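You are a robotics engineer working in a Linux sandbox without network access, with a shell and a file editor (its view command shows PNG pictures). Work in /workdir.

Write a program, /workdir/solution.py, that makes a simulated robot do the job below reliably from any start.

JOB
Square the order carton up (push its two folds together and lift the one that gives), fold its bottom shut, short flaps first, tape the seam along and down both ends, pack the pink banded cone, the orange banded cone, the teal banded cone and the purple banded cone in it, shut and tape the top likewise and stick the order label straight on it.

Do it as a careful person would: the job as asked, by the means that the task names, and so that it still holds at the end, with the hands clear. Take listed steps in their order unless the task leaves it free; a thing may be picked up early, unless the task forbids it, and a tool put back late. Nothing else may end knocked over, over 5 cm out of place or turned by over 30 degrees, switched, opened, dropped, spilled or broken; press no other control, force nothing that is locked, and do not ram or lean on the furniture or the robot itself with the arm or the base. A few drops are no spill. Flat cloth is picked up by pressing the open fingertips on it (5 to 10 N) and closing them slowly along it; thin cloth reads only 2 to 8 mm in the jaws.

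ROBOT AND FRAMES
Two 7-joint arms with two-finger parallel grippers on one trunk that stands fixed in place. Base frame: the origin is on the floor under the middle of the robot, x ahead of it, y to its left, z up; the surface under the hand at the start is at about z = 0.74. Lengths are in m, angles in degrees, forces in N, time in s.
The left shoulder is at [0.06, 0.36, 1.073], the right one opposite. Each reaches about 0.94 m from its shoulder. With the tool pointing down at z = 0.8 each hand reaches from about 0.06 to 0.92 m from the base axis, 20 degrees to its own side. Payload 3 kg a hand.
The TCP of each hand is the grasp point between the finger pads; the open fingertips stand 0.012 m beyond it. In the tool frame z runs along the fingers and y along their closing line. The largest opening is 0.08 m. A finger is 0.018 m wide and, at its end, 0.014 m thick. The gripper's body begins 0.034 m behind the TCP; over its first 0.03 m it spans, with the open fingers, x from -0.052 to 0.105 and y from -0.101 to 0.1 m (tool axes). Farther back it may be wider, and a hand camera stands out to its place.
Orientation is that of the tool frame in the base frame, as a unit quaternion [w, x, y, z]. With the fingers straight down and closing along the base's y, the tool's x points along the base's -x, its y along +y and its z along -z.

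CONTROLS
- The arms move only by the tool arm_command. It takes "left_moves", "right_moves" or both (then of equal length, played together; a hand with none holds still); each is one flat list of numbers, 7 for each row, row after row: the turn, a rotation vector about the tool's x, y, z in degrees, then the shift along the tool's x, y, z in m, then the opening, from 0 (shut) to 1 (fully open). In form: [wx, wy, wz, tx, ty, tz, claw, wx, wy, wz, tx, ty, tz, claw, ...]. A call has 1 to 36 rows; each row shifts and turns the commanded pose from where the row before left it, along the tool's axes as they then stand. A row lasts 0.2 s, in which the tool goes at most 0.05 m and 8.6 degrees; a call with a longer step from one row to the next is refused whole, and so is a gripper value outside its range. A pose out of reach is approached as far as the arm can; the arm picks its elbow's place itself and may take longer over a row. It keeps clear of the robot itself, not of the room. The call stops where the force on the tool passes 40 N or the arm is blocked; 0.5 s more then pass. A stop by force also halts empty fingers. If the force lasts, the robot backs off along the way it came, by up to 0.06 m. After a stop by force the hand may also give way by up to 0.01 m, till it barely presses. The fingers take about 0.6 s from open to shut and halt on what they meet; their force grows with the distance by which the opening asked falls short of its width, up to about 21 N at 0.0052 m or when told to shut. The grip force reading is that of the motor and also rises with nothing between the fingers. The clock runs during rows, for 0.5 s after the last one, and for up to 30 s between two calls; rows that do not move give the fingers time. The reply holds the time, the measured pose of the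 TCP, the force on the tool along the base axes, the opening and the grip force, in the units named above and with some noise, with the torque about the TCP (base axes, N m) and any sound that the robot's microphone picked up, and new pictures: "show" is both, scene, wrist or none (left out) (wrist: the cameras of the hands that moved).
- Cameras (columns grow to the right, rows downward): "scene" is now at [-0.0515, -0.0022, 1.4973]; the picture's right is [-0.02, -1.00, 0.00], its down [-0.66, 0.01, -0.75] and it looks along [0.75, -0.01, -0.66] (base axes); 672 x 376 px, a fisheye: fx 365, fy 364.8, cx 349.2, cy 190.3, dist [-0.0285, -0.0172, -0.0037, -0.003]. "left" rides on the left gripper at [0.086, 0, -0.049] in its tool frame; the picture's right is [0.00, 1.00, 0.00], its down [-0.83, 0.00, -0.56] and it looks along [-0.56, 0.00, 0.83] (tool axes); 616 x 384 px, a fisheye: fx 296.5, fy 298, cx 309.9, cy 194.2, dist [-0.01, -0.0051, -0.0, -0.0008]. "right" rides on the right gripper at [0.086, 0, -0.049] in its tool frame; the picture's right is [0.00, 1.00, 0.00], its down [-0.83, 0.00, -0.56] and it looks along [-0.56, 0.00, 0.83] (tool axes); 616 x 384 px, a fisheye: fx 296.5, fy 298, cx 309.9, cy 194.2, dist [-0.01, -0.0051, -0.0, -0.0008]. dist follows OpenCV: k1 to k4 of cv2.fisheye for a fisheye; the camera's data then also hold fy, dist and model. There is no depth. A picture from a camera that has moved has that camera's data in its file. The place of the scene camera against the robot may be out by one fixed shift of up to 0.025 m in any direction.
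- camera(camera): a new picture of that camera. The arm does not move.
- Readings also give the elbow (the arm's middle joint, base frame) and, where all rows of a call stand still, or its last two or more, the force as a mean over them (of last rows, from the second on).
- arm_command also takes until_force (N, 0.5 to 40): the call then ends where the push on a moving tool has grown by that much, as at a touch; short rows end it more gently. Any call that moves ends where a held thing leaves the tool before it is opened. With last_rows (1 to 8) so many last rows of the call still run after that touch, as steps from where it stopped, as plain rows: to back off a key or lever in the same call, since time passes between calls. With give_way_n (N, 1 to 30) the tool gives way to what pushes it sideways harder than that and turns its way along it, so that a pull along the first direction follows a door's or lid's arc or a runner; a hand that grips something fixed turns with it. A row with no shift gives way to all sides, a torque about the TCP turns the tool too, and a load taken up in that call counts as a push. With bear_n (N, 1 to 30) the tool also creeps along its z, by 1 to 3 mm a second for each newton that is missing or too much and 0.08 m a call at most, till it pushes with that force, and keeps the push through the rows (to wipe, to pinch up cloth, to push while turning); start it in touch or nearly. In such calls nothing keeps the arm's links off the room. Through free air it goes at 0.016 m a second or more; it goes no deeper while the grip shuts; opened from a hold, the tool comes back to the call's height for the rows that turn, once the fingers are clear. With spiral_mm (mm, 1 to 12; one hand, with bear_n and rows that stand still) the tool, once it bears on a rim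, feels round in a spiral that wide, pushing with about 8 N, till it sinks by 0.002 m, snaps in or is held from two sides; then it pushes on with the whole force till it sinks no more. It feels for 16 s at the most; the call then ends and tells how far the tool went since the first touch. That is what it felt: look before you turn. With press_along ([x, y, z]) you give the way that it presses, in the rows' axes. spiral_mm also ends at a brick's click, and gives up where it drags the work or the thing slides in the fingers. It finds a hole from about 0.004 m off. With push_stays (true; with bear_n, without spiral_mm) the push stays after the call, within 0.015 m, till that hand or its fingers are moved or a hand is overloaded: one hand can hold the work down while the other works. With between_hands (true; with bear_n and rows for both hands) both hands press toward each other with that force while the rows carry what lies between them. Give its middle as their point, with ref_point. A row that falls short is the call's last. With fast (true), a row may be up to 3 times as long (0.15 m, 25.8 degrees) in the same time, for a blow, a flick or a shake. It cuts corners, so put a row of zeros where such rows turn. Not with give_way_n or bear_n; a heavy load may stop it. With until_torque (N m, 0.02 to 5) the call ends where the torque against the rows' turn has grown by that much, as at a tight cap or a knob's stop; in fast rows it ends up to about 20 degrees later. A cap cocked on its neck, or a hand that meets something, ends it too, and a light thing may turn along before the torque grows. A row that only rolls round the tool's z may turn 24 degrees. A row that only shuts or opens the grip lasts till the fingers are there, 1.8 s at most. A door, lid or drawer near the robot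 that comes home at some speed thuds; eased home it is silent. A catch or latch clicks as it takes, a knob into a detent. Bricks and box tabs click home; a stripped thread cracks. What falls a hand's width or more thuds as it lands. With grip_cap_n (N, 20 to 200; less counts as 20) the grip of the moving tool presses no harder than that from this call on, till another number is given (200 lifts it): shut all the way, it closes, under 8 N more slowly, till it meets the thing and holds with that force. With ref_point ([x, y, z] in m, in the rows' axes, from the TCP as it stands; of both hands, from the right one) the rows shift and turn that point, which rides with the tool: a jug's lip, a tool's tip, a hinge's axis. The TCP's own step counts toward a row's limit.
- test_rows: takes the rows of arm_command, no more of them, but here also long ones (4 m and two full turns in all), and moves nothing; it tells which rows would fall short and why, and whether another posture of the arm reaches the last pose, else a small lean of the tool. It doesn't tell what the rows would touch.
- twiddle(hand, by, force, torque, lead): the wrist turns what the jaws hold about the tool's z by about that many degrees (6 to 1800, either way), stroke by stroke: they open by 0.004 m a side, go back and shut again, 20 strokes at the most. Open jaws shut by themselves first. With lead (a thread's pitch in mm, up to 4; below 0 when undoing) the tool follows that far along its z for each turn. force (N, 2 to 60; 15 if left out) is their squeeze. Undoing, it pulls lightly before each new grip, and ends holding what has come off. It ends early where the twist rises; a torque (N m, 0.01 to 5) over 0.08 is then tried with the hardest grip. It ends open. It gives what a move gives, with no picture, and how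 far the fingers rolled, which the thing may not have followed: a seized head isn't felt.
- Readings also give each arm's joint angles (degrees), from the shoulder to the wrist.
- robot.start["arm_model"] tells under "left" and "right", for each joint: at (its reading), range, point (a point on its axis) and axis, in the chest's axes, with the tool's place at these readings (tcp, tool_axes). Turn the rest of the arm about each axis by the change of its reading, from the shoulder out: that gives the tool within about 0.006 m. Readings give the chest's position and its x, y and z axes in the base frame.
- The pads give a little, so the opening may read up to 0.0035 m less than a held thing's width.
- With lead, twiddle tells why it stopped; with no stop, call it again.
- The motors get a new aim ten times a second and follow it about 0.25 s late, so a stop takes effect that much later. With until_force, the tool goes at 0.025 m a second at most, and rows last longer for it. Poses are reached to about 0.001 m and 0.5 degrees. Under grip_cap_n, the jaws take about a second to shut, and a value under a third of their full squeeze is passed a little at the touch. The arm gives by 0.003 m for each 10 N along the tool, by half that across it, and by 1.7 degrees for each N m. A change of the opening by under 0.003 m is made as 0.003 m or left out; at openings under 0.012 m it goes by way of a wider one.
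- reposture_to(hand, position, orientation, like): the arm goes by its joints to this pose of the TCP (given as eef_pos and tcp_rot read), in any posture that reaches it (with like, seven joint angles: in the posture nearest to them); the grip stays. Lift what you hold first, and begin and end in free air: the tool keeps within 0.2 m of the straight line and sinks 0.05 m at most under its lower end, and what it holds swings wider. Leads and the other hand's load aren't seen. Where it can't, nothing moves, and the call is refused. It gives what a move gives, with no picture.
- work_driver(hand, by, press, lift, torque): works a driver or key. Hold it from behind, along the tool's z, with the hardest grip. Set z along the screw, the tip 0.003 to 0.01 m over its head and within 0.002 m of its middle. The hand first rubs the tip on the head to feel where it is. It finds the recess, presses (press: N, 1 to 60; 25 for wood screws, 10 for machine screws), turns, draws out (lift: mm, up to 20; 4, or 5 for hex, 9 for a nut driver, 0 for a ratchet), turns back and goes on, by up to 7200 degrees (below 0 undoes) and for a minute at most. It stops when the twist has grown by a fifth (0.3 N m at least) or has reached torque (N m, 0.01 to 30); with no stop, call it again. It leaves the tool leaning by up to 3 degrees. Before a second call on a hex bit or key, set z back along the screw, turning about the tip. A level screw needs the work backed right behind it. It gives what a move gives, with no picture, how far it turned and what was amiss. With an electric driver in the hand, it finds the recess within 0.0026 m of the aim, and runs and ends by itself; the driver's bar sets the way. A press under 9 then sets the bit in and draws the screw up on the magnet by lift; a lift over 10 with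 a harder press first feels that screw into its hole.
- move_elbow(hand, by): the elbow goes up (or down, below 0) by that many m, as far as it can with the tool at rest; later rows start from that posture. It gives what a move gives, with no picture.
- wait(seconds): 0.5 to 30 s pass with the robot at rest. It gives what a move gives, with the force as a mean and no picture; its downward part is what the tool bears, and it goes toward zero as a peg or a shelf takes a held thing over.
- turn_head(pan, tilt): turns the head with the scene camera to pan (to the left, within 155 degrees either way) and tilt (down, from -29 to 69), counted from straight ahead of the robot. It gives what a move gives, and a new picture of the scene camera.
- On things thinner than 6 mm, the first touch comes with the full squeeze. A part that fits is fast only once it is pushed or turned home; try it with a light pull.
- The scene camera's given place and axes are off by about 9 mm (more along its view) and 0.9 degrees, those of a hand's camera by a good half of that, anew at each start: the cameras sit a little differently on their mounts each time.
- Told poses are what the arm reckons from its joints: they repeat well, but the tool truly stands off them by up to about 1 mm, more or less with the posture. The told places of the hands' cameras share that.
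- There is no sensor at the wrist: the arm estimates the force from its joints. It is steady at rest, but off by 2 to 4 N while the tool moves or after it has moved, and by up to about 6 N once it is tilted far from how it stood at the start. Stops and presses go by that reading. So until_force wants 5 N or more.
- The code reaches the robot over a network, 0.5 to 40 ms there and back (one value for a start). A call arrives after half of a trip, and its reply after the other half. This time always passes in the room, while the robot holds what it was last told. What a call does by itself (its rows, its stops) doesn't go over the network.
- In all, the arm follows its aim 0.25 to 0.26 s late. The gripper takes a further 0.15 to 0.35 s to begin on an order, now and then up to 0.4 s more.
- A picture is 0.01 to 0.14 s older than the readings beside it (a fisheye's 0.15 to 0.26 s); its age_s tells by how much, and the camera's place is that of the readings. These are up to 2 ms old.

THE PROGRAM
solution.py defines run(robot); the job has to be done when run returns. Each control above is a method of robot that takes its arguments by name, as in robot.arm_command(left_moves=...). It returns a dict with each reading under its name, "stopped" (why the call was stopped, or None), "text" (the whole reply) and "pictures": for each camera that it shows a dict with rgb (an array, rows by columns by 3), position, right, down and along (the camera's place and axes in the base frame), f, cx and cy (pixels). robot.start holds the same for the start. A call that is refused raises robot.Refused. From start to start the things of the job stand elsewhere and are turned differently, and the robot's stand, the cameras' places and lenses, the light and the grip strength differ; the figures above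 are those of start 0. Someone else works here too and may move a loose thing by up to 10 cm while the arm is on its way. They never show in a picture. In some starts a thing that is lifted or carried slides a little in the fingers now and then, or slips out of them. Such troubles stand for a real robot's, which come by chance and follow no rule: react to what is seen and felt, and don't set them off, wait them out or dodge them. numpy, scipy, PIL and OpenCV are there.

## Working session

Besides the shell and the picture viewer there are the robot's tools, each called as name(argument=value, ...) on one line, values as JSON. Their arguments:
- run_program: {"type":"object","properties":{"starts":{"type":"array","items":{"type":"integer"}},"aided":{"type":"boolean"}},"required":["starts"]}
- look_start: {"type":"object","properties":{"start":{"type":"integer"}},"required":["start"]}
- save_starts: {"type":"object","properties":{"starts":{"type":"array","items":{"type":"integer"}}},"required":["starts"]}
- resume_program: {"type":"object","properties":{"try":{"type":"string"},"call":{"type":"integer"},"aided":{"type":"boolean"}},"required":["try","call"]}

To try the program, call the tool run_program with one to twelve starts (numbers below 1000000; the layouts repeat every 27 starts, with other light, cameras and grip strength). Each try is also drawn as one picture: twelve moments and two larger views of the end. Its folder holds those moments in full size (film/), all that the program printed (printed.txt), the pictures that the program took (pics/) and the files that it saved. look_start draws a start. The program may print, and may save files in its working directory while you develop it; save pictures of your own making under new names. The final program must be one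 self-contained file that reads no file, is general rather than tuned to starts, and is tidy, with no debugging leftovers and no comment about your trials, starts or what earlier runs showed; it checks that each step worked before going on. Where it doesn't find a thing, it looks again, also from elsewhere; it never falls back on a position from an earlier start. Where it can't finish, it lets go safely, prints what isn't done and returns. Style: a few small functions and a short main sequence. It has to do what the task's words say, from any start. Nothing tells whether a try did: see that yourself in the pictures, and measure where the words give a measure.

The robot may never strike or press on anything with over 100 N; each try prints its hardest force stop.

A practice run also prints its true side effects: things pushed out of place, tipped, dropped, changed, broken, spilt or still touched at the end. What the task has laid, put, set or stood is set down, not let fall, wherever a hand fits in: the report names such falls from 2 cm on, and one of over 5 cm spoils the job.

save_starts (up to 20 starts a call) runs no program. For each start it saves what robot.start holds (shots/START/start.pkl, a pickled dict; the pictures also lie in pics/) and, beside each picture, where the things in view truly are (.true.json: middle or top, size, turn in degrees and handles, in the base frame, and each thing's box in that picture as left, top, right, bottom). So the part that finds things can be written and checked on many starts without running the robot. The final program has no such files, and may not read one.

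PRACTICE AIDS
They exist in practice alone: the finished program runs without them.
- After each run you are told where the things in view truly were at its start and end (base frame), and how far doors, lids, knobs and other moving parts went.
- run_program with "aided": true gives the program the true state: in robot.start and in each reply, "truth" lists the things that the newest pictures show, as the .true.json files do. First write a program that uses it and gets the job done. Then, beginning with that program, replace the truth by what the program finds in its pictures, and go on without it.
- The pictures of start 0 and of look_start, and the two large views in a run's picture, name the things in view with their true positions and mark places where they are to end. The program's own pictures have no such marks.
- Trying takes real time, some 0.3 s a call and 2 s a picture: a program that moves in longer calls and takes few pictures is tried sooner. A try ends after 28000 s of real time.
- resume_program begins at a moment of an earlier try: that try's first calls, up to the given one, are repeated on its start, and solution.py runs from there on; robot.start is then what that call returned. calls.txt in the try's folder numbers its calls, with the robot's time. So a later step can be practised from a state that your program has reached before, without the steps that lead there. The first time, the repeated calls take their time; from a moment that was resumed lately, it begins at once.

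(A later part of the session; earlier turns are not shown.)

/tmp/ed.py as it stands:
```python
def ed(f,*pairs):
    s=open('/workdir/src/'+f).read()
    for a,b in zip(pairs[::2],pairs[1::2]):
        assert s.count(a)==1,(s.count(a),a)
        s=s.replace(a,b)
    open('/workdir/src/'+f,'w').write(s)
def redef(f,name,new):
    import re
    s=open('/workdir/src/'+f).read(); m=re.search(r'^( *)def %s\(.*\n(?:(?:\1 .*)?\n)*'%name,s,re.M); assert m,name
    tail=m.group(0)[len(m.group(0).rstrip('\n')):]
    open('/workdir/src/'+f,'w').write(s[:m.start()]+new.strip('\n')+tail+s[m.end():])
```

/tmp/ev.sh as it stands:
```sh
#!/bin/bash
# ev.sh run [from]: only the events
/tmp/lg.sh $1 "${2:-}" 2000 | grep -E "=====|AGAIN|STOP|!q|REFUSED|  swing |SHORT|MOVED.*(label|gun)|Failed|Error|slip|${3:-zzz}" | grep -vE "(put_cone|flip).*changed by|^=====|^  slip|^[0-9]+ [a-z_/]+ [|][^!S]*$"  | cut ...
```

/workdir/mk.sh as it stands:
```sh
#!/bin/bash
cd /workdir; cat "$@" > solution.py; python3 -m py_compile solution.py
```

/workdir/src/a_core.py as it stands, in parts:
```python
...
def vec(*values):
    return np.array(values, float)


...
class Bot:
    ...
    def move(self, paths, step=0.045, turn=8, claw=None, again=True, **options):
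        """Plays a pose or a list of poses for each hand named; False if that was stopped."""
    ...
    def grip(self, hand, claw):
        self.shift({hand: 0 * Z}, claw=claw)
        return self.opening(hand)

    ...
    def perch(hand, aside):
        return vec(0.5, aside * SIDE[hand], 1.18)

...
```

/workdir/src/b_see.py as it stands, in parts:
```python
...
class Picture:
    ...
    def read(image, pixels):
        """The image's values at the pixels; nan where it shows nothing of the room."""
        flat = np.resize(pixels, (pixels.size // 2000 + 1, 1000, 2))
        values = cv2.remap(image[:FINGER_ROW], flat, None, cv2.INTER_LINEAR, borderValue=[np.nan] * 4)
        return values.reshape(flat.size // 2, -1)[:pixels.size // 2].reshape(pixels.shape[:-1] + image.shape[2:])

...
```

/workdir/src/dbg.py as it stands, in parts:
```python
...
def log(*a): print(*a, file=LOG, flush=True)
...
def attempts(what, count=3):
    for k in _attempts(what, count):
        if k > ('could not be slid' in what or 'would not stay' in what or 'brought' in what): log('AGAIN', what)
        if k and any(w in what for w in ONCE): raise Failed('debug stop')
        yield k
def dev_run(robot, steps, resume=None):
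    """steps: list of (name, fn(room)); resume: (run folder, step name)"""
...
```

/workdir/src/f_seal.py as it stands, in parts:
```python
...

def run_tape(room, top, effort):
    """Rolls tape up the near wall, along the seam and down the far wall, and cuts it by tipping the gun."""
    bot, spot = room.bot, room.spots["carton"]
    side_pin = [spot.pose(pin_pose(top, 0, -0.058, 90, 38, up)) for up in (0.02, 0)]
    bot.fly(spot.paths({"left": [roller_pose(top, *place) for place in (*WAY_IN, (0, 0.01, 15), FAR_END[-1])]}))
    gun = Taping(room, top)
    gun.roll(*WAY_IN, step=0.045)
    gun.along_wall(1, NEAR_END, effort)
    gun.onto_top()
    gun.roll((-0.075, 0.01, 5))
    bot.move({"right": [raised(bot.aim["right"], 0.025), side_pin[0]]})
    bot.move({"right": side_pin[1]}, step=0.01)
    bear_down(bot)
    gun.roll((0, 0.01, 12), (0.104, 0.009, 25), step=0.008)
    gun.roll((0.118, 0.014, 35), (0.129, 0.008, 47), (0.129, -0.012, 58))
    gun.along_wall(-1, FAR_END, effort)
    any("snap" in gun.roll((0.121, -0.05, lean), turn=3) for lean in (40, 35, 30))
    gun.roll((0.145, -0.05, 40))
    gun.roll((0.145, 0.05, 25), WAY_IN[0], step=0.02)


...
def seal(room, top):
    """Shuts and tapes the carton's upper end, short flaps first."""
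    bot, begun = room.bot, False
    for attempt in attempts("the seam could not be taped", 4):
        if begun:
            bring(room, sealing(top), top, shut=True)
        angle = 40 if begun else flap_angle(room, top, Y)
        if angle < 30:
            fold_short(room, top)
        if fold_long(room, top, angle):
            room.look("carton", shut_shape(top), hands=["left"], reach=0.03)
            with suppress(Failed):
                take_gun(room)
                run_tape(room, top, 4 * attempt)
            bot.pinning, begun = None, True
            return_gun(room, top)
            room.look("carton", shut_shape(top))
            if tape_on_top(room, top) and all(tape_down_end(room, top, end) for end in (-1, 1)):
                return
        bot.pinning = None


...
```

resume_program(try="095_start2002", call=317, aided=true)

```text
start 2002: the program ran to its end; ended at 854 s after 206 calls; force stops 0; side effects: none; picture: runs/097_start2002/film.png
truly, at the start (base frame, m): pink banded cone middle [0.603, -0.298, 0.787], turned -167.0 degrees; order carton inside top [0.559, 0.003, 0.818], turned -55.0 degrees; orange banded cone middle [0.528, -0.409, 0.787], turned 29.0 degrees; teal banded cone middle [0.474, -0.309, 0.787], turned -25.0 degrees; purple banded cone middle [0.708, -0.437, 0.787], turned -36.0 degrees; order label middle [0.716, -0.272, 0.815], turned -93.0 degrees; order carton left wall middle [0.587, 0.059, 0.748], turned to 2.0 degrees (shut 90.0, open 0.0); order carton left bottom flap middle [0.509, 0.004, 0.748], turned to 0.0 degrees (shut 90.0, open 0.0); order carton front bottom flap middle [0.523, -0.022, 0.742], turned to 0.0 degrees (shut 90.0, open 0.0); order carton left top flap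 middle [0.665, 0.113, 0.748], turned to 0.0 degrees (shut 90.0, open 0.0); order carton back wall middle [0.69, -0.089, 0.751], turned to 178.0 degrees (shut 90.0, open 0.0); order carton front top flap middle [0.685, 0.091, 0.742], turned to 0.0 degrees (shut 90.0, open 0.0); order carton back bottom flap middle [0.609, -0.145, 0.751], turned to 0.0 degrees (shut 90.0, open 0.0); order carton back top flap middle [0.771, -0.032, 0.751], turned to 0.0 degrees (shut 90.0, open 0.0); order carton right bottom flap middle [0.629, -0.168, 0.744], turned to -0.0 degrees (shut 90.0, open 0.0); red tape gun middle [0.638, 0.273, 0.769], turned 2.0 degrees
truly, at the end (base frame, m): order carton middle [0.496, 0.039, 0.876], turned -166.0 degrees; pink banded cone middle [0.565, -0.7, 0.787], turned -167.0 degrees; order carton inside top [0.515, -0.036, 0.931], turned -166.0 degrees; orange banded cone middle [0.525, -0.6, 0.787], turned 29.0 degrees; teal banded cone middle [0.635, -0.6, 0.787], turned -25.0 degrees; purple banded cone middle [0.446, -0.67, 0.787], turned -36.0 degrees; order label middle [0.716, -0.272, 0.815], turned -93.0 degrees; order carton back bottom flap middle [0.531, -0.072, 0.937], turned to 90.3 degrees (shut 90.0, open 0.0); order carton right bottom flap middle [0.451, -0.05, 0.933], turned to 90.2 degrees (shut 90.0, open 0.0); order carton back wall middle [0.54, -0.109, 0.876], turned to 87.6 degrees (shut 90.0, open 0.0); order carton left bottom flap middle [0.585, -0.02, 0.933], turned to 90.2 degrees (shut 90.0, open 0.0); order carton front bottom flap middle [0.505, 0.002, 0.937], turned to 90.3 degrees (shut 90.0, open 0.0); order carton right wall middle [0.414, -0.061, 0.876], turned to 92.4 degrees (shut 90.0, open 0.0); order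 carton left wall middle [0.622, -0.009, 0.876], turned to 92.4 degrees (shut 90.0, open 0.0); order carton back top flap middle [0.54, -0.108, 0.778], turned to 0.3 degrees (shut 90.0, open 0.0); red tape gun middle [0.639, 0.274, 0.769], turned 2.0 degrees
truly, parts that move: order carton left wall turns from 90 (shut) to 0 (open) degrees: 2 at the start, 2 to 92.4 on the way, 92.4 at the end; order carton left bottom flap turns from 90 (shut) to 0 (open) degrees: 0 at the start, 0 to 90.3 on the way, 90.2 at the end; order carton front bottom flap turns from 90 (shut) to 0 (open) degrees: 0 at the start, 0 to 90.4 on the way, 90.3 at the end; order carton left top flap turns from 90 (shut) to 0 (open) degrees: 0 at the start, -1.3 to 0 on the way, -1.2 at the end; order carton back wall turns from 90 (shut) to 0 (open) degrees: 178 at the start, 87.6 to 178 on the way, 87.6 at the end; order carton front top flap turns from 90 (shut) to 0 (open) degrees: 0 at the start, -1.5 to 3.5 on the way, 1.3 at the end; order carton back bottom flap turns from 90 (shut) to 0 (open) degrees: 0 at the start, 0 to 90.3 on the way, 90.3 at the end; order carton back top flap turns from 90 (shut) to 0 (open) degrees: 0 at the start, -0.9 to 1.8 on the way, 0.3 at the end
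```

```bash
cd /workdir; cat runs/097_start2002/log.txt | sed 's/ guess [^ ]*//' | cut -c1-200 | sed -n 11,50p
```

```text
  plan fetch_gun/bring 530,-57,9.8 cost 0.03 here 0.03
[309 580] take_gun/approach | l 620,198,990 e0,0,0 a0 F0,0,0 o64 
  fit take_gun/approach [50] red 719,195,18.8 a0 c0.82 s0.48
[312 583] fetch_gun/take_gun | l 503,156,814 e0,0,0 a0 F2,-2,1 o64 
[313 585] fetch_gun/take_gun | l 528,165,765 e0,0,0 a0 F2,-2,1 o64 
[314 587] fetch_gun/take_gun | l 528,165,765 e0,0,0 a0 F2,-2,1 o22 
[315 588] fetch_gun/take_gun | l 527,165,864 e-1,0,-1 a0 F0,-2,-4 o22 
[316 590] fetch_gun/take_gun | l 528,165,1065 e0,0,0 a0 F1,-2,-6 o22 
REFUSED turn_gun/fly reposture_to it found no way there; nothing moved
[322 602] fetch_gun/turn_gun | r 470,-100,1390 e0,0,0 a0 F0,1,-1 o64 
[323 605] fetch_gun/turn_gun | l 470,-100,1240 e0,0,0 a1 F2,2,-4 o22 
[324 607] fetch_gun/turn_gun | r 470,-100,1330 e0,0,0 a0 F1,2,-1 o64 
[325 608] fetch_gun/turn_gun | r 470,-100,1330 e0,0,0 a0 F2,1,-2 o22 
[326 610] fetch_gun/turn_gun | l 470,-100,1240 e0,0,0 a0 F2,2,-1 o72 
[327 612] fetch_gun/turn_gun | l 469,69,1240 e-1,-1,0 a0 F2,0,1 o72 
[328 618] fetch_gun/turn_gun | r 470,-100,1330 e0,0,0 a0 F1,2,-1 o22 
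[329 620] fetch_gun/turn_gun | l 470,-100,1239 e1,0,-1 a0 F2,1,0 o72 
[330 621] fetch_gun/turn_gun | l 470,-101,1239 e0,-1,-1 a0 F1,0,0 o22 
[331 624] fetch_gun/turn_gun | r 470,-100,1330 e0,0,0 a0 F1,2,-1 o64 
[332 625] fetch_gun/turn_gun | r 470,-100,1390 e0,0,0 a0 F1,2,-2 o64 
[333 628] fetch_gun/turn_gun | l 470,70,1239 e0,-1,-1 a0 F2,-1,0 o22 
AGAIN the tape gun could not be put back
  slip 7.2 mm 8.4 deg grip 37.8
[339 639] return_gun/put_gun | l 592,255,880 e0,0,0 a0 F1,0,-5 o22 
[340 642] return_gun/put_gun | l 591,255,773 e-1,0,2 a1 F2,1,-2 o22 
[341 644] return_gun/put_gun | l 592,255,771 e0,0,0 a0 F0,0,0 o63 
[342 645] return_gun/put_gun | l 591,255,871 e-1,0,0 a0 F2,0,0 o63 
  fit bring/look [52, 53] card 530,-56,9.5 a3 c1.00 s0.46 true 531,-56,9.7 bbf=53 bw=89 fbf=53 lbf=88 rbf=88 rw=91
  plan fix/bring 513,-37,13.6 cost 0.11 here 0.45
[355 670] shove/take_between | l 472,49,926 e0,0,0 a0 F4,0,0 o80 | r 509,-176,926 e0,-1,0 a0 F1,2,-3 o80 
[356 672] shove/take_between | l 477,27,927 e0,9,0 a0 F-2,20,4 o80 | r 507,-154,927 e3,-10,0 a0 F6,-16,-3 o80 
[357 674] shove/take_between | l 455,42,926 e1,8,0 a0 F0,16,2 o80 | r 497,-137,927 e3,-9,0 a0 F3,-14,-1 o80 
[358 676] shove/unclasp | l 448,63,927 e0,0,0 a0 F3,-1,1 o80 | r 501,-158,927 e0,-1,0 a0 F2,4,-3 o80 
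  fit bring/look [54, 55] card 513,-37,13.6 a11 c0.97 s0.49 true 514,-37,13.9 bbf=53 bw=90 fbf=53 lbf=88 rbf=88 rw=90
  plan fix/bring 513,-37,13.6 cost 0.05 here 0.05
  fit flap_angle/look [56, 57] card 512,-37,13.6 a53 c0.98 s0.57 true 514,-37,13.9 bbf=53 bw=90 fbf=53 lbf=88 rbf=88 rw=90
[379 705] seal/fold_long | l 496,28,984 e0,-1,0 a0 F2,0,0 o80 | r 528,-103,984 e0,0,0 a0 F1,1,-3 o80 
[380 708] seal/fold_long | l 500,11,952 e0,0,4 a0 F2,0,10 o80 | r 524,-85,952 e0,1,3 a0 F1,3,7 o80 
[381 709] seal/fold_long | l 501,11,953 e0,-1,7 a0 F2,1,16 o80 | r 522,-81,958 e0,0,2 a0 F-1,0,2 o80 
[382 712] seal/fold_long | r 560,-31,957 e0,0,1 a0 F3,-1,1 o80 
```

```bash
cd /workdir; cat > /tmp/e1.py <<'EOF'
exec(open('/tmp/ed.py').read())
ed('f_seal.py','bot, begun = room.bot, False\n    for attempt in attempts("the seam','bot, begun, effort = room.bot, False, 0\n    for _ in attempts("the seam',
'run_tape(room, top, 4 * attempt)','run_tape(room, top, effort)\n                effort += 4')
EOF
python3 /tmp/e1.py; cat > /tmp/t_drop.py <<'EOF'
KEYS = 'find bench open stand square short bottom flip splay pack top label'.split()
STEPS = [(k, f) for k, (_, f) in zip(KEYS, STEPS)][:7] + [('end', let_go)]
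_rt = run_tape; DROPS = [1]
def run_tape(room, top, effort):
    if DROPS:
        DROPS.pop(); bot = room.bot; p, R = bot.aim['left']; k = (p[0] * 1e4) % 1
        goal = vec(*p[:2], 1.13) * (1 - k) + k * bot.perch('left', 0.27) if k < 0.6 else p
        bot.move({'left': (goal, R)}); bot.grip('left', 0.31); bot.claw['left'] = 0; bot.grip('left', 0); log('DROPPED at', goal)
    return _rt(room, top, effort)
def run(robot): dev_run(robot, STEPS)
EOF
./mk.sh src/[a-z]_*.py src/dbg.py /tmp/t_drop.py
```

```text
(no output)
```

```bash
cd /workdir && ls && cat mk.sh && cat /tmp/t_drop.py && cat /tmp/evs.sh && wc -l src/*.py && ls tries 2>/dev/null | tail -5
```

```text
__pycache__
cam.py
dev
last.sh
mk.sh
mont.py
pics
runs
shots
solution.py
src
start0
tab.py
truth0.pkl
v
#!/bin/bash
cd /workdir; cat "$@" > solution.py; python3 -m py_compile solution.py
KEYS = 'find bench open stand square short bottom flip splay pack top label'.split()
STEPS = [(k, f) for k, (_, f) in zip(KEYS, STEPS)][:7] + [('end', let_go)]
_rt = run_tape; DROPS = [1]
def run_tape(room, top, effort):
    if DROPS:
        DROPS.pop(); bot = room.bot; p, R = bot.aim['left']; k = (p[0] * 1e4) % 1
        goal = vec(*p[:2], 1.13) * (1 - k) + k * bot.perch('left', 0.27) if k < 0.6 else p
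        bot.move({'left': (goal, R)}); bot.grip('left', 0.31); bot.claw['left'] = 0; bot.grip('left', 0); log('DROPPED at', goal)
    return _rt(room, top, effort)
def run(robot): dev_run(robot, STEPS)
#!/bin/bash
for r in /workdir/runs/$1_start*; do r=${r##*/}; echo "== $r $(head -3 /workdir/runs/$r/printed.txt | cut -c1-200)"; /tmp/ev.sh $r "" "taped.*False" | grep -vE "swing_up.*changed by|MOVED stick_label|carry.*changed by|open_out/press" | uniq | cut -c1-170 | head -${2:-14}; done
  283 src/a_core.py
  311 src/b_see.py
  178 src/c_room.py
  174 src/d_paths.py
   90 src/dbg.py
  273 src/e_steps.py
  308 src/f_seal.py
   47 src/g_main.py
    3 src/t1.py
 1667 total
```

```bash
cd /workdir && cat src/f_seal.py src/g_main.py
```

```text
PLACES = (0.02, 0.048), (-0.02, 0.016), (0.02, -0.016), (-0.02, -0.048)    # of the cones in the carton


def flap_angle(room, top, out):
    """Finds the carton and how far its short or long upper flaps are folded inward."""
    return room.look("carton", flaps_shape(top, out), (-80, 110)).angle


def fold_short(room, top):
    """Folds the short flaps so far in that they stay level."""
    bot = room.bot
    for attempt in attempts("the short flaps would not stay folded", 4):
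        angle, spot = flap_angle(room, top, X), room.spots["carton"]
        if angle > 85.5:
            return
        ready, most = short_pose(top, angle, 1, 0.012), 174 + 3 * attempt
        fold = [short_pose(top, a, 1) for a in [*np.linspace(angle, most, 15), most, most, most, 140, 120, 90]]
        bot.fly(spot.paths(pair(raised(ready, 0.035), ready, *fold[::4])), claw=1)
        if bot.move(spot.paths(pair(ready)), until_force=10):
            bot.move(spot.paths(pair(*fold, raised(fold[-1], 0.1))), step=0.02)


def bear_down(bot):
    """Holds the shut flaps, and with them the carton, down under the right hand; False if it meets nothing."""
    bot.pinning = "right"
    return bot.press({"right": -Z}, 22, 3400, 0.021)


def fold_long(room, top, angle):
    """Shuts the long flaps and leaves the right hand holding both of them down; False if something was in the way."""
    bot, spot = room.bot, room.spots["carton"]
    point, axes = long_pose(top, angle, 1, 0.015)
    fold = [long_pose(top, a, 1) for a in np.linspace(angle, 90, 12)] + [long_pose(top, 90, 1, -0.004)]
    across = [pin_pose(top, *place, 30, 0.002) for place in ((0, -0.039, 90), (0.045, -0.02, 100), (0.045, 0, 115))]
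    bot.fly(spot.paths(joined(pair((point - 0.09 * axes[:, 2] + Z * 0.04, axes), *fold[::4]), {"right": across})), claw=1)
    if not (bot.move(spot.paths(pair((point, axes))), step=0.03) and bot.move(spot.paths(pair(*fold)), step=0.02)):
        return False
    bot.move(spot.paths({"left": [pin_pose(top, 0, 0.043, -90, 38, -0.008)], "right": across[:1]}), step=0.01)
    bot.move(spot.paths({"right": across[1:]}), step=0.01, turn=4)
    held = bear_down(bot)
    bot.move(spot.paths({"left": [pin_pose(top, 0, t, -90, 38, up) for t, up in ((0.06, 0.03), (0.15, 0.12))]}))
    return held


def take_gun(room, side=1):
    """Takes the gun up by its handle; with its plate up (side -1), the fingers slant in under that."""
    bot, hover = room.bot, handle_pose(0.22, 0.09)
    point, axes = low = handle_pose() if side > 0 else handle_pose(-0.005, -0.008, 29)
    for _ in attempts("the tape gun could not be taken"):
        bot.fly(room.spots["gun"].paths({"left": [hover, low]}), claw=0.8)
        spot = room.approach("gun", gun_shape(side), "left", lambda spot: spot.pose(hover))
        bot.move({"left": spot.pose((point - 0.055 * axes[:, 2], axes))})
        if bot.move({"left": spot.pose(low)}, until_force=8) and 0.018 < bot.grip("left", 0) < 0.026:
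            bot.move({"left": spot.pose(raised(low, 0.1))}, step=0.02)
            if bot.move({"left": spot.pose(raised(low, 0.3))}) and bot.opening("left") > 0.018:
                return
        bot.grip("left", 0.8)


def turn_gun(bot):
    """Hangs the gun, which the left hand holds by its wrong side, from the right hand, and takes it back turned round."""
    def beside(gap, lean, roller=-Z):
        return vec(0.47, gap - 0.1, 1.24), frame(-Y, roller) @ rot(Y, lean)

    spin = [(vec(0.47, -0.1, 1.33), frame(-Z, x)) for x in (-Y, -X, Y)]
    bot.fly({"left": [beside(0.17, 26, X), beside(0.17, 26), beside(0, 26)], "right": [raised(spin[0], 0.06), *spin]})
    bot.grip("right", 0.8)
    bot.move({"left": [beside(0.17, 26), beside(0, 26)]})
    bot.move({"right": spin[0]}, step=0.02)
    must(bot.grip("right", 0) > 0.018, "the tape gun could not be handed over")
    bot.grip("left", 0.9)
    for hand, path in (("left", beside(0.17, 8)), ("right", spin), ("left", beside(0, 8))):
        bot.move({hand: path}, step=0.03)
    bot.grip("left", 0)
    bot.grip("right", 0.8)
    bot.shift({"right": Z * 0.06})
    bot.move({"left": [beside(0.17, 8), beside(0.17, 8, X)]})


def fetch_gun(room, top):
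    """Finds the gun that was lost, slides the carton clear of it and takes it up the right way round."""
    side = room.search_gun()
    bring(room, Need(high_clasp(top, 0.025), BOX, (-15, 25), "gun"), top, shut=True)
    take_gun(room, side)
    if side < 0:
        turn_gun(room.bot)


def gun_slip(bot):
    """How far the gun has slid and drooped in the left hand, as the camera there sees its roll of tape."""
    picture, (point, axes) = bot.picture("left"), bot.pose("left")

    def score(tries, size):
        turns = Rotation.from_euler("y", tries[:, 2:3], degrees=True).as_matrix() @ axes.T
        hubs, width = HUB + tries[:, None, :3] * [1, 1, 0], 0.0002 + 0.006 * size
        band, beside = (point + np.hstack([ring(hubs, 0.038 + way, 72), ring(hubs, 0.0535 - way, 72)]) @ turns
                        for way in (width, -width))
        step = np.linalg.norm(picture.sample(band) - picture.sample(beside), axis=-1)
        marks = step / (step + 0.3) + picture.sample(band, "tape")
        return np.nansum(marks, 1) / (np.isfinite(marks).sum(1) + 5)

    best = anneal(score, vec(-0.03, -0.004, -5, 0), vec(0.03, 0.004, 35, 0), 2000)
    must(bot.opening("left") > 0.018 and score(best[None], 0.3)[0] > 0.8, "the tape gun is not in the hand")
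    return {"slide": best[0], "droop": best[2]}


def put_gun(room):
    """Lays the held gun back in its place; False if it was lost."""
    bot, spot, ahead = room.bot, room.gun_place, 0
    if bot.claw["left"] > 0 or bot.opening("left") < 0.018:
        return False
    bot.fly(spot.paths({"left": [handle_pose(0.3), handle_pose()]}))
    with suppress(Failed):
        ahead = -gun_slip(bot)["slide"]
    bot.move({"left": spot.pose(handle_pose(0.11, ahead))})
    bot.move({"left": spot.pose(handle_pose(0.001, ahead))}, step=0.01)
    held, room.spots["gun"] = bot.opening("left") > 0.018, spot
    bot.grip("left", 0.8)
    bot.shift({"left": Z * 0.1})
    return held


def return_gun(room, top):
    for _ in attempts("the tape gun could not be put back", 4):
        if put_gun(room):
            return
        with suppress(Failed):
            fetch_gun(room, top)


class Taping:
    """The tape gun in the left hand at the carton's upper seam."""

    def __init__(self, room, top):
        self.bot, self.spot, self.top = room.bot, room.spots["carton"], top
        self.grasp, self.shut, self.pry = gun_slip(self.bot), self.bot.opening("left"), 0

    def roll(self, *places, step=0.005, turn=8):
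        poses = [self.spot.pose(roller_pose(self.top, *place, **self.grasp, pry=self.pry)) for place in places]
        self.bot.heard = ""
        must(self.bot.move({"left": poses}, step=step, turn=turn) and self.bot.opening("left") > 0.018, "the tape run broke off")
        return self.bot.heard

    def along_wall(self, way, places, effort):
        """Twists the roller onto an end wall, a little harder wherever the tape is not heard to go on."""
        self.pry = (3.5 + effort) * way
        for place in places:
            for _ in range(3):
                if "rip" in self.roll(place):
                    break
                self.pry += 1.5 * way

    def onto_top(self):
        """Takes the roller over the near corner and finds the height at which it bears on the flaps."""
        self.roll((-0.12, 0.008, -3), (-0.117, 0.019, -3))
        self.pry = (self.bot.opening("left") - self.shut) / PRYING
        self.roll((-0.099, 0.019, -3))
        must(self.bot.press({"left": -Z}, 7.9, 2850, 0.022), "the roller found no carton")
        sunk = self.bot.aim["left"][0][2] - self.spot.z - roller_pose(self.top, 0, 0.01, -3, **self.grasp)[0][2]
        self.spot, self.pry = self.spot.shifted(z=sunk), (self.bot.opening("left") - self.shut) / PRYING


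def run_tape(room, top, effort):
    """Rolls tape up the near wall, along the seam and down the far wall, and cuts it by tipping the gun."""
    bot, spot = room.bot, room.spots["carton"]
    side_pin = [spot.pose(pin_pose(top, 0, -0.058, 90, 38, up)) for up in (0.02, 0)]
    bot.fly(spot.paths({"left": [roller_pose(top, *place) for place in (*WAY_IN, (0, 0.01, 15), FAR_END[-1])]}))
    gun = Taping(room, top)
    gun.roll(*WAY_IN, step=0.045)
    gun.along_wall(1, NEAR_END, effort)
    gun.onto_top()
    gun.roll((-0.075, 0.01, 5))
    bot.move({"right": [raised(bot.aim["right"], 0.025), side_pin[0]]})
    bot.move({"right": side_pin[1]}, step=0.01)
    bear_down(bot)
    gun.roll((0, 0.01, 12), (0.104, 0.009, 25), step=0.008)
    gun.roll((0.118, 0.014, 35), (0.129, 0.008, 47), (0.129, -0.012, 58))
    gun.along_wall(-1, FAR_END, effort)
    any("snap" in gun.roll((0.121, -0.05, lean), turn=3) for lean in (40, 35, 30))
    gun.roll((0.145, -0.05, 40))
    gun.roll((0.145, 0.05, 25), WAY_IN[0], step=0.02)


def taped(room, pictures, line):
    """Whether there is tape along a line on the carton: its colour or, where it gleams, a change from the card beside it."""
    tape, *bare = (room.spots["carton"].place(np.vstack([line + Y * t for t in ts]))
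                   for ts in ((-0.006, 0.006), (-0.045, -0.045), (0.045, 0.045)))
    seen = []
    for picture in pictures:
        change = np.fmin(*(np.linalg.norm(picture.sample(tape) - picture.sample(beside), axis=-1) for beside in bare))
        seen.append((picture.sample(tape, "tape") > 0.5) | (change > 0.2))
    return np.any(seen, 0).mean() > 0.85


def tape_on_top(room, top):
    return taped(room, room.pictures, np.linspace(vec(-0.095, 0, top + 0.002), vec(0.095, 0, top + 0.002), 12))


def tape_down_end(room, top, end):
    """Whether the tape runs down the far (end 1) or near (-1) wall; its gloss can hide it from one side."""
    spot, pictures = room.spots["carton"], []
    leg = np.linspace(vec(0.109 * end, 0, top - 0.012), vec(0.109 * end, 0, top - 0.048), 3)
    for s, t, up in ((0.195, 0.01, 0.03), (0.21, 0.06, 0.1), (0.18, -0.01, 0.01)):
        view = spot.pose((vec(s * end, t, top + up), frame(-Z, Y)))
        room.bot.fly({"left": [raised(view, 0.1), view]}, claw=0)
        room.bot.move({"left": view})
        pictures.append(room.bot.picture("left"))
        if taped(room, pictures, leg):
            return True
    return False


def seal(room, top):
    """Shuts and tapes the carton's upper end, short flaps first."""
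    bot, begun, effort = room.bot, False, 0
    for _ in attempts("the seam could not be taped", 4):
        if begun:
            bring(room, sealing(top), top, shut=True)
        angle = 40 if begun else flap_angle(room, top, Y)
        if angle < 30:
            fold_short(room, top)
        if fold_long(room, top, angle):
            room.look("carton", shut_shape(top), hands=["left"], reach=0.03)
            with suppress(Failed):
                take_gun(room)
                run_tape(room, top, effort)
                effort += 4
            bot.pinning, begun = None, True
            return_gun(room, top)
            room.look("carton", shut_shape(top))
            if tape_on_top(room, top) and all(tape_down_end(room, top, end) for end in (-1, 1)):
                return
        bot.pinning = None


def turn_over(room):
    """Turns the carton bottom down and takes it to a place where its top can be sealed."""
    for _ in attempts("the carton could not be turned over"):
        wish = room.plan(sealing(UPRIGHT), bring(room, LIFTING, INVERTED, shut=True))[0]
        if flip(room, room.plan(LOWERING, wish)[0]):
            break
    bring(room, sealing(UPRIGHT), UPRIGHT, shut=False)


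def splay(room):
    """Bends the top flaps outward, out of the packing hand's way."""
    bot, spot = room.bot, room.spots["carton"]
    for pose, most, rest in ((long_pose, -105, -50), (short_pose, -60, -20)):
        ready = pose(UPRIGHT, 0, -1, 0.008)
        bend = [pose(UPRIGHT, angle, -1) for angle in [*range(0, most - 1, -15), most + 20, rest]]
        bot.fly(spot.paths(pair(raised(ready, 0.07), *bend[::3])), claw=1)
        bot.move(spot.paths(pair(ready, *bend, raised(bend[-1], 0.08))), step=0.02)
    must(flap_angle(room, UPRIGHT, Y) < -35, "the top flaps would not stay open")


def pack(room, colour, place):
    """Stands a cone at that place (s, t) in the carton, and looks whether it is in."""
    (axes, pose), inside = packing_poses(*place), lattice(np.linspace(-0.1, 0.1, 51), np.linspace(-0.07, 0.07, 36), UPRIGHT)
    for attempt in cone_attempts(room, colour, "packed"):
        if attempt:
            flap_angle(room, UPRIGHT, Y)
        spot = room.spots["carton"]
        with suppress(Failed):
            held = pick_cone(room, colour, 0.086, [rot(Z, spot.yaw) @ axes], spot)
            put_cone(room.bot, spot.pose(pose), 0.21, back=(room.spots[colour].at(z=0.086), held))
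        if min(np.nansum(picture.sample(spot.place(inside), colour)) for picture in room.overhead(spot, 0.45)) > 12:
            del room.spots[colour]
            return


def take_label(room):
    """Peels the label off its feeder by the end that stands proud."""
    bot, end = room.bot, vec(-0.053, 0, 0.082)
    for _ in attempts("the label could not be taken"):
        path = [label_pose(end + off, 35) for off in (Z * 0.1 - X * 0.06, -X * 0.05, 0)]
        bot.fly(joined(room.spots["label"].paths({"right": path}), room.spots["carton"].paths({"right": lay_path()})), claw=0.4)
        spot = room.approach("label", label_shape, "right", lambda spot: spot.pose(path[0]))
        bot.move({"right": spot.pose(path[1])})
        bot.move({"right": spot.pose(path[2])}, step=0.01)
        bot.grip("right", 0)
        bot.move({"right": [spot.pose(label_pose(end + (s, 0, z), 35)) for s, z in ((-0.01, 0.01), (-0.03, 0.05))]}, step=0.005)
        bot.move({"right": spot.pose(label_pose(end + (-0.05, 0, 0.19), 35))}, step=0.01)
        bare = bot.picture("right").sample(spot.place(label_shape(0).patches["white"]), "slate")
        if np.nanmean(bare) > 0.4 or bot.opening("right") > 0.0002:
            return


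def stick_label(room):
    """Rolls the label down on the carton's top, beside the tape, and presses it on."""
    bot = room.bot
    spot = bring(room, LABELLING, UPRIGHT, shut=True)
    take_label(room)
    lay = lay_path()
    bot.move(spot.paths({"right": [raised(lay[0], 0.07), raised(lay[0], 0.02)]}), step=0.02, turn=4)
    bot.move(spot.paths({"right": lay}), step=0.005)
    bot.grip("right", 0.2)
    away = [label_pose(vec(s, -0.037, UPRIGHT + z), dip) for s, z, dip in ((-0.055, 0.036, 52), (-0.075, 0.042, 55), (-0.09, 0.062, 55))]
    bot.move(spot.paths({"right": away}), step=0.005)
    taps = [spot.pose(tip_pose(vec(s, -0.037, UPRIGHT + 0.004), frame(-Z, -Y))) for s in (0.04, 0, -0.04)]
    bot.move({"right": [spot.pose(raised(away[-1], 0.04)), raised(taps[0], 0.06)]}, claw=0)
    for tap in taps:
        bot.move({"right": [raised(bot.aim["right"], 0.02), raised(tap, 0.015), tap]}, step=0.01)
        bot.press({"right": -Z}, 10, 3300, 0.012)
    room.spots["label"] = spot.shifted(0, -0.037)
    stuck = room.look("label", stuck_shape).spot
    must(stuck.near(room.spots["carton"].shifted(0, -0.037), 0.03, 6), "the label is not straight")


# ---------------------------------------------------------------- the job

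def begin_bottom(room):
    """The short flaps keep the carton square while it is taken to where it can be taped."""
    fold_short(room, INVERTED)
    bring(room, sealing(INVERTED), INVERTED, shut=False)


def pack_all(room):
    for colour, place in zip(CONES, PLACES):
        pack(room, colour, place)


def let_go(room):
    """Lays the gun down if it is in the hand, opens both hands and takes them up."""
    bot = room.bot
    bot.pinning = None
    put_gun(room)
    bot.shift(dict.fromkeys(SIDE, 0 * Z), claw=0.6)
    bot.clear()


STEPS = (("find the things", Room.find_all),
         ("stand the cones aside", clear_bench),
         ("open the carton out", open_out),
         ("stand it up", stand_up),
         ("square it", square_up),
         ("fold the short bottom flaps", begin_bottom),
         ("shut and tape the bottom", lambda room: seal(room, INVERTED)),
         ("turn the carton over", turn_over),
         ("open its top wide", splay),
         ("pack the cones", pack_all),
         ("shut and tape the top", lambda room: seal(room, UPRIGHT)),
         ("stick the label on", stick_label))


def run(robot):
    room = Room(Bot(robot))
    for number, (_, step) in enumerate(STEPS):
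        try:
            step(room)
        except (Failed, robot.Refused) as trouble:
            print("Stopped: %s. Not done: %s." % (trouble, ", ".join(name for name, _ in STEPS[number:])))
            break
    let_go(room)
```

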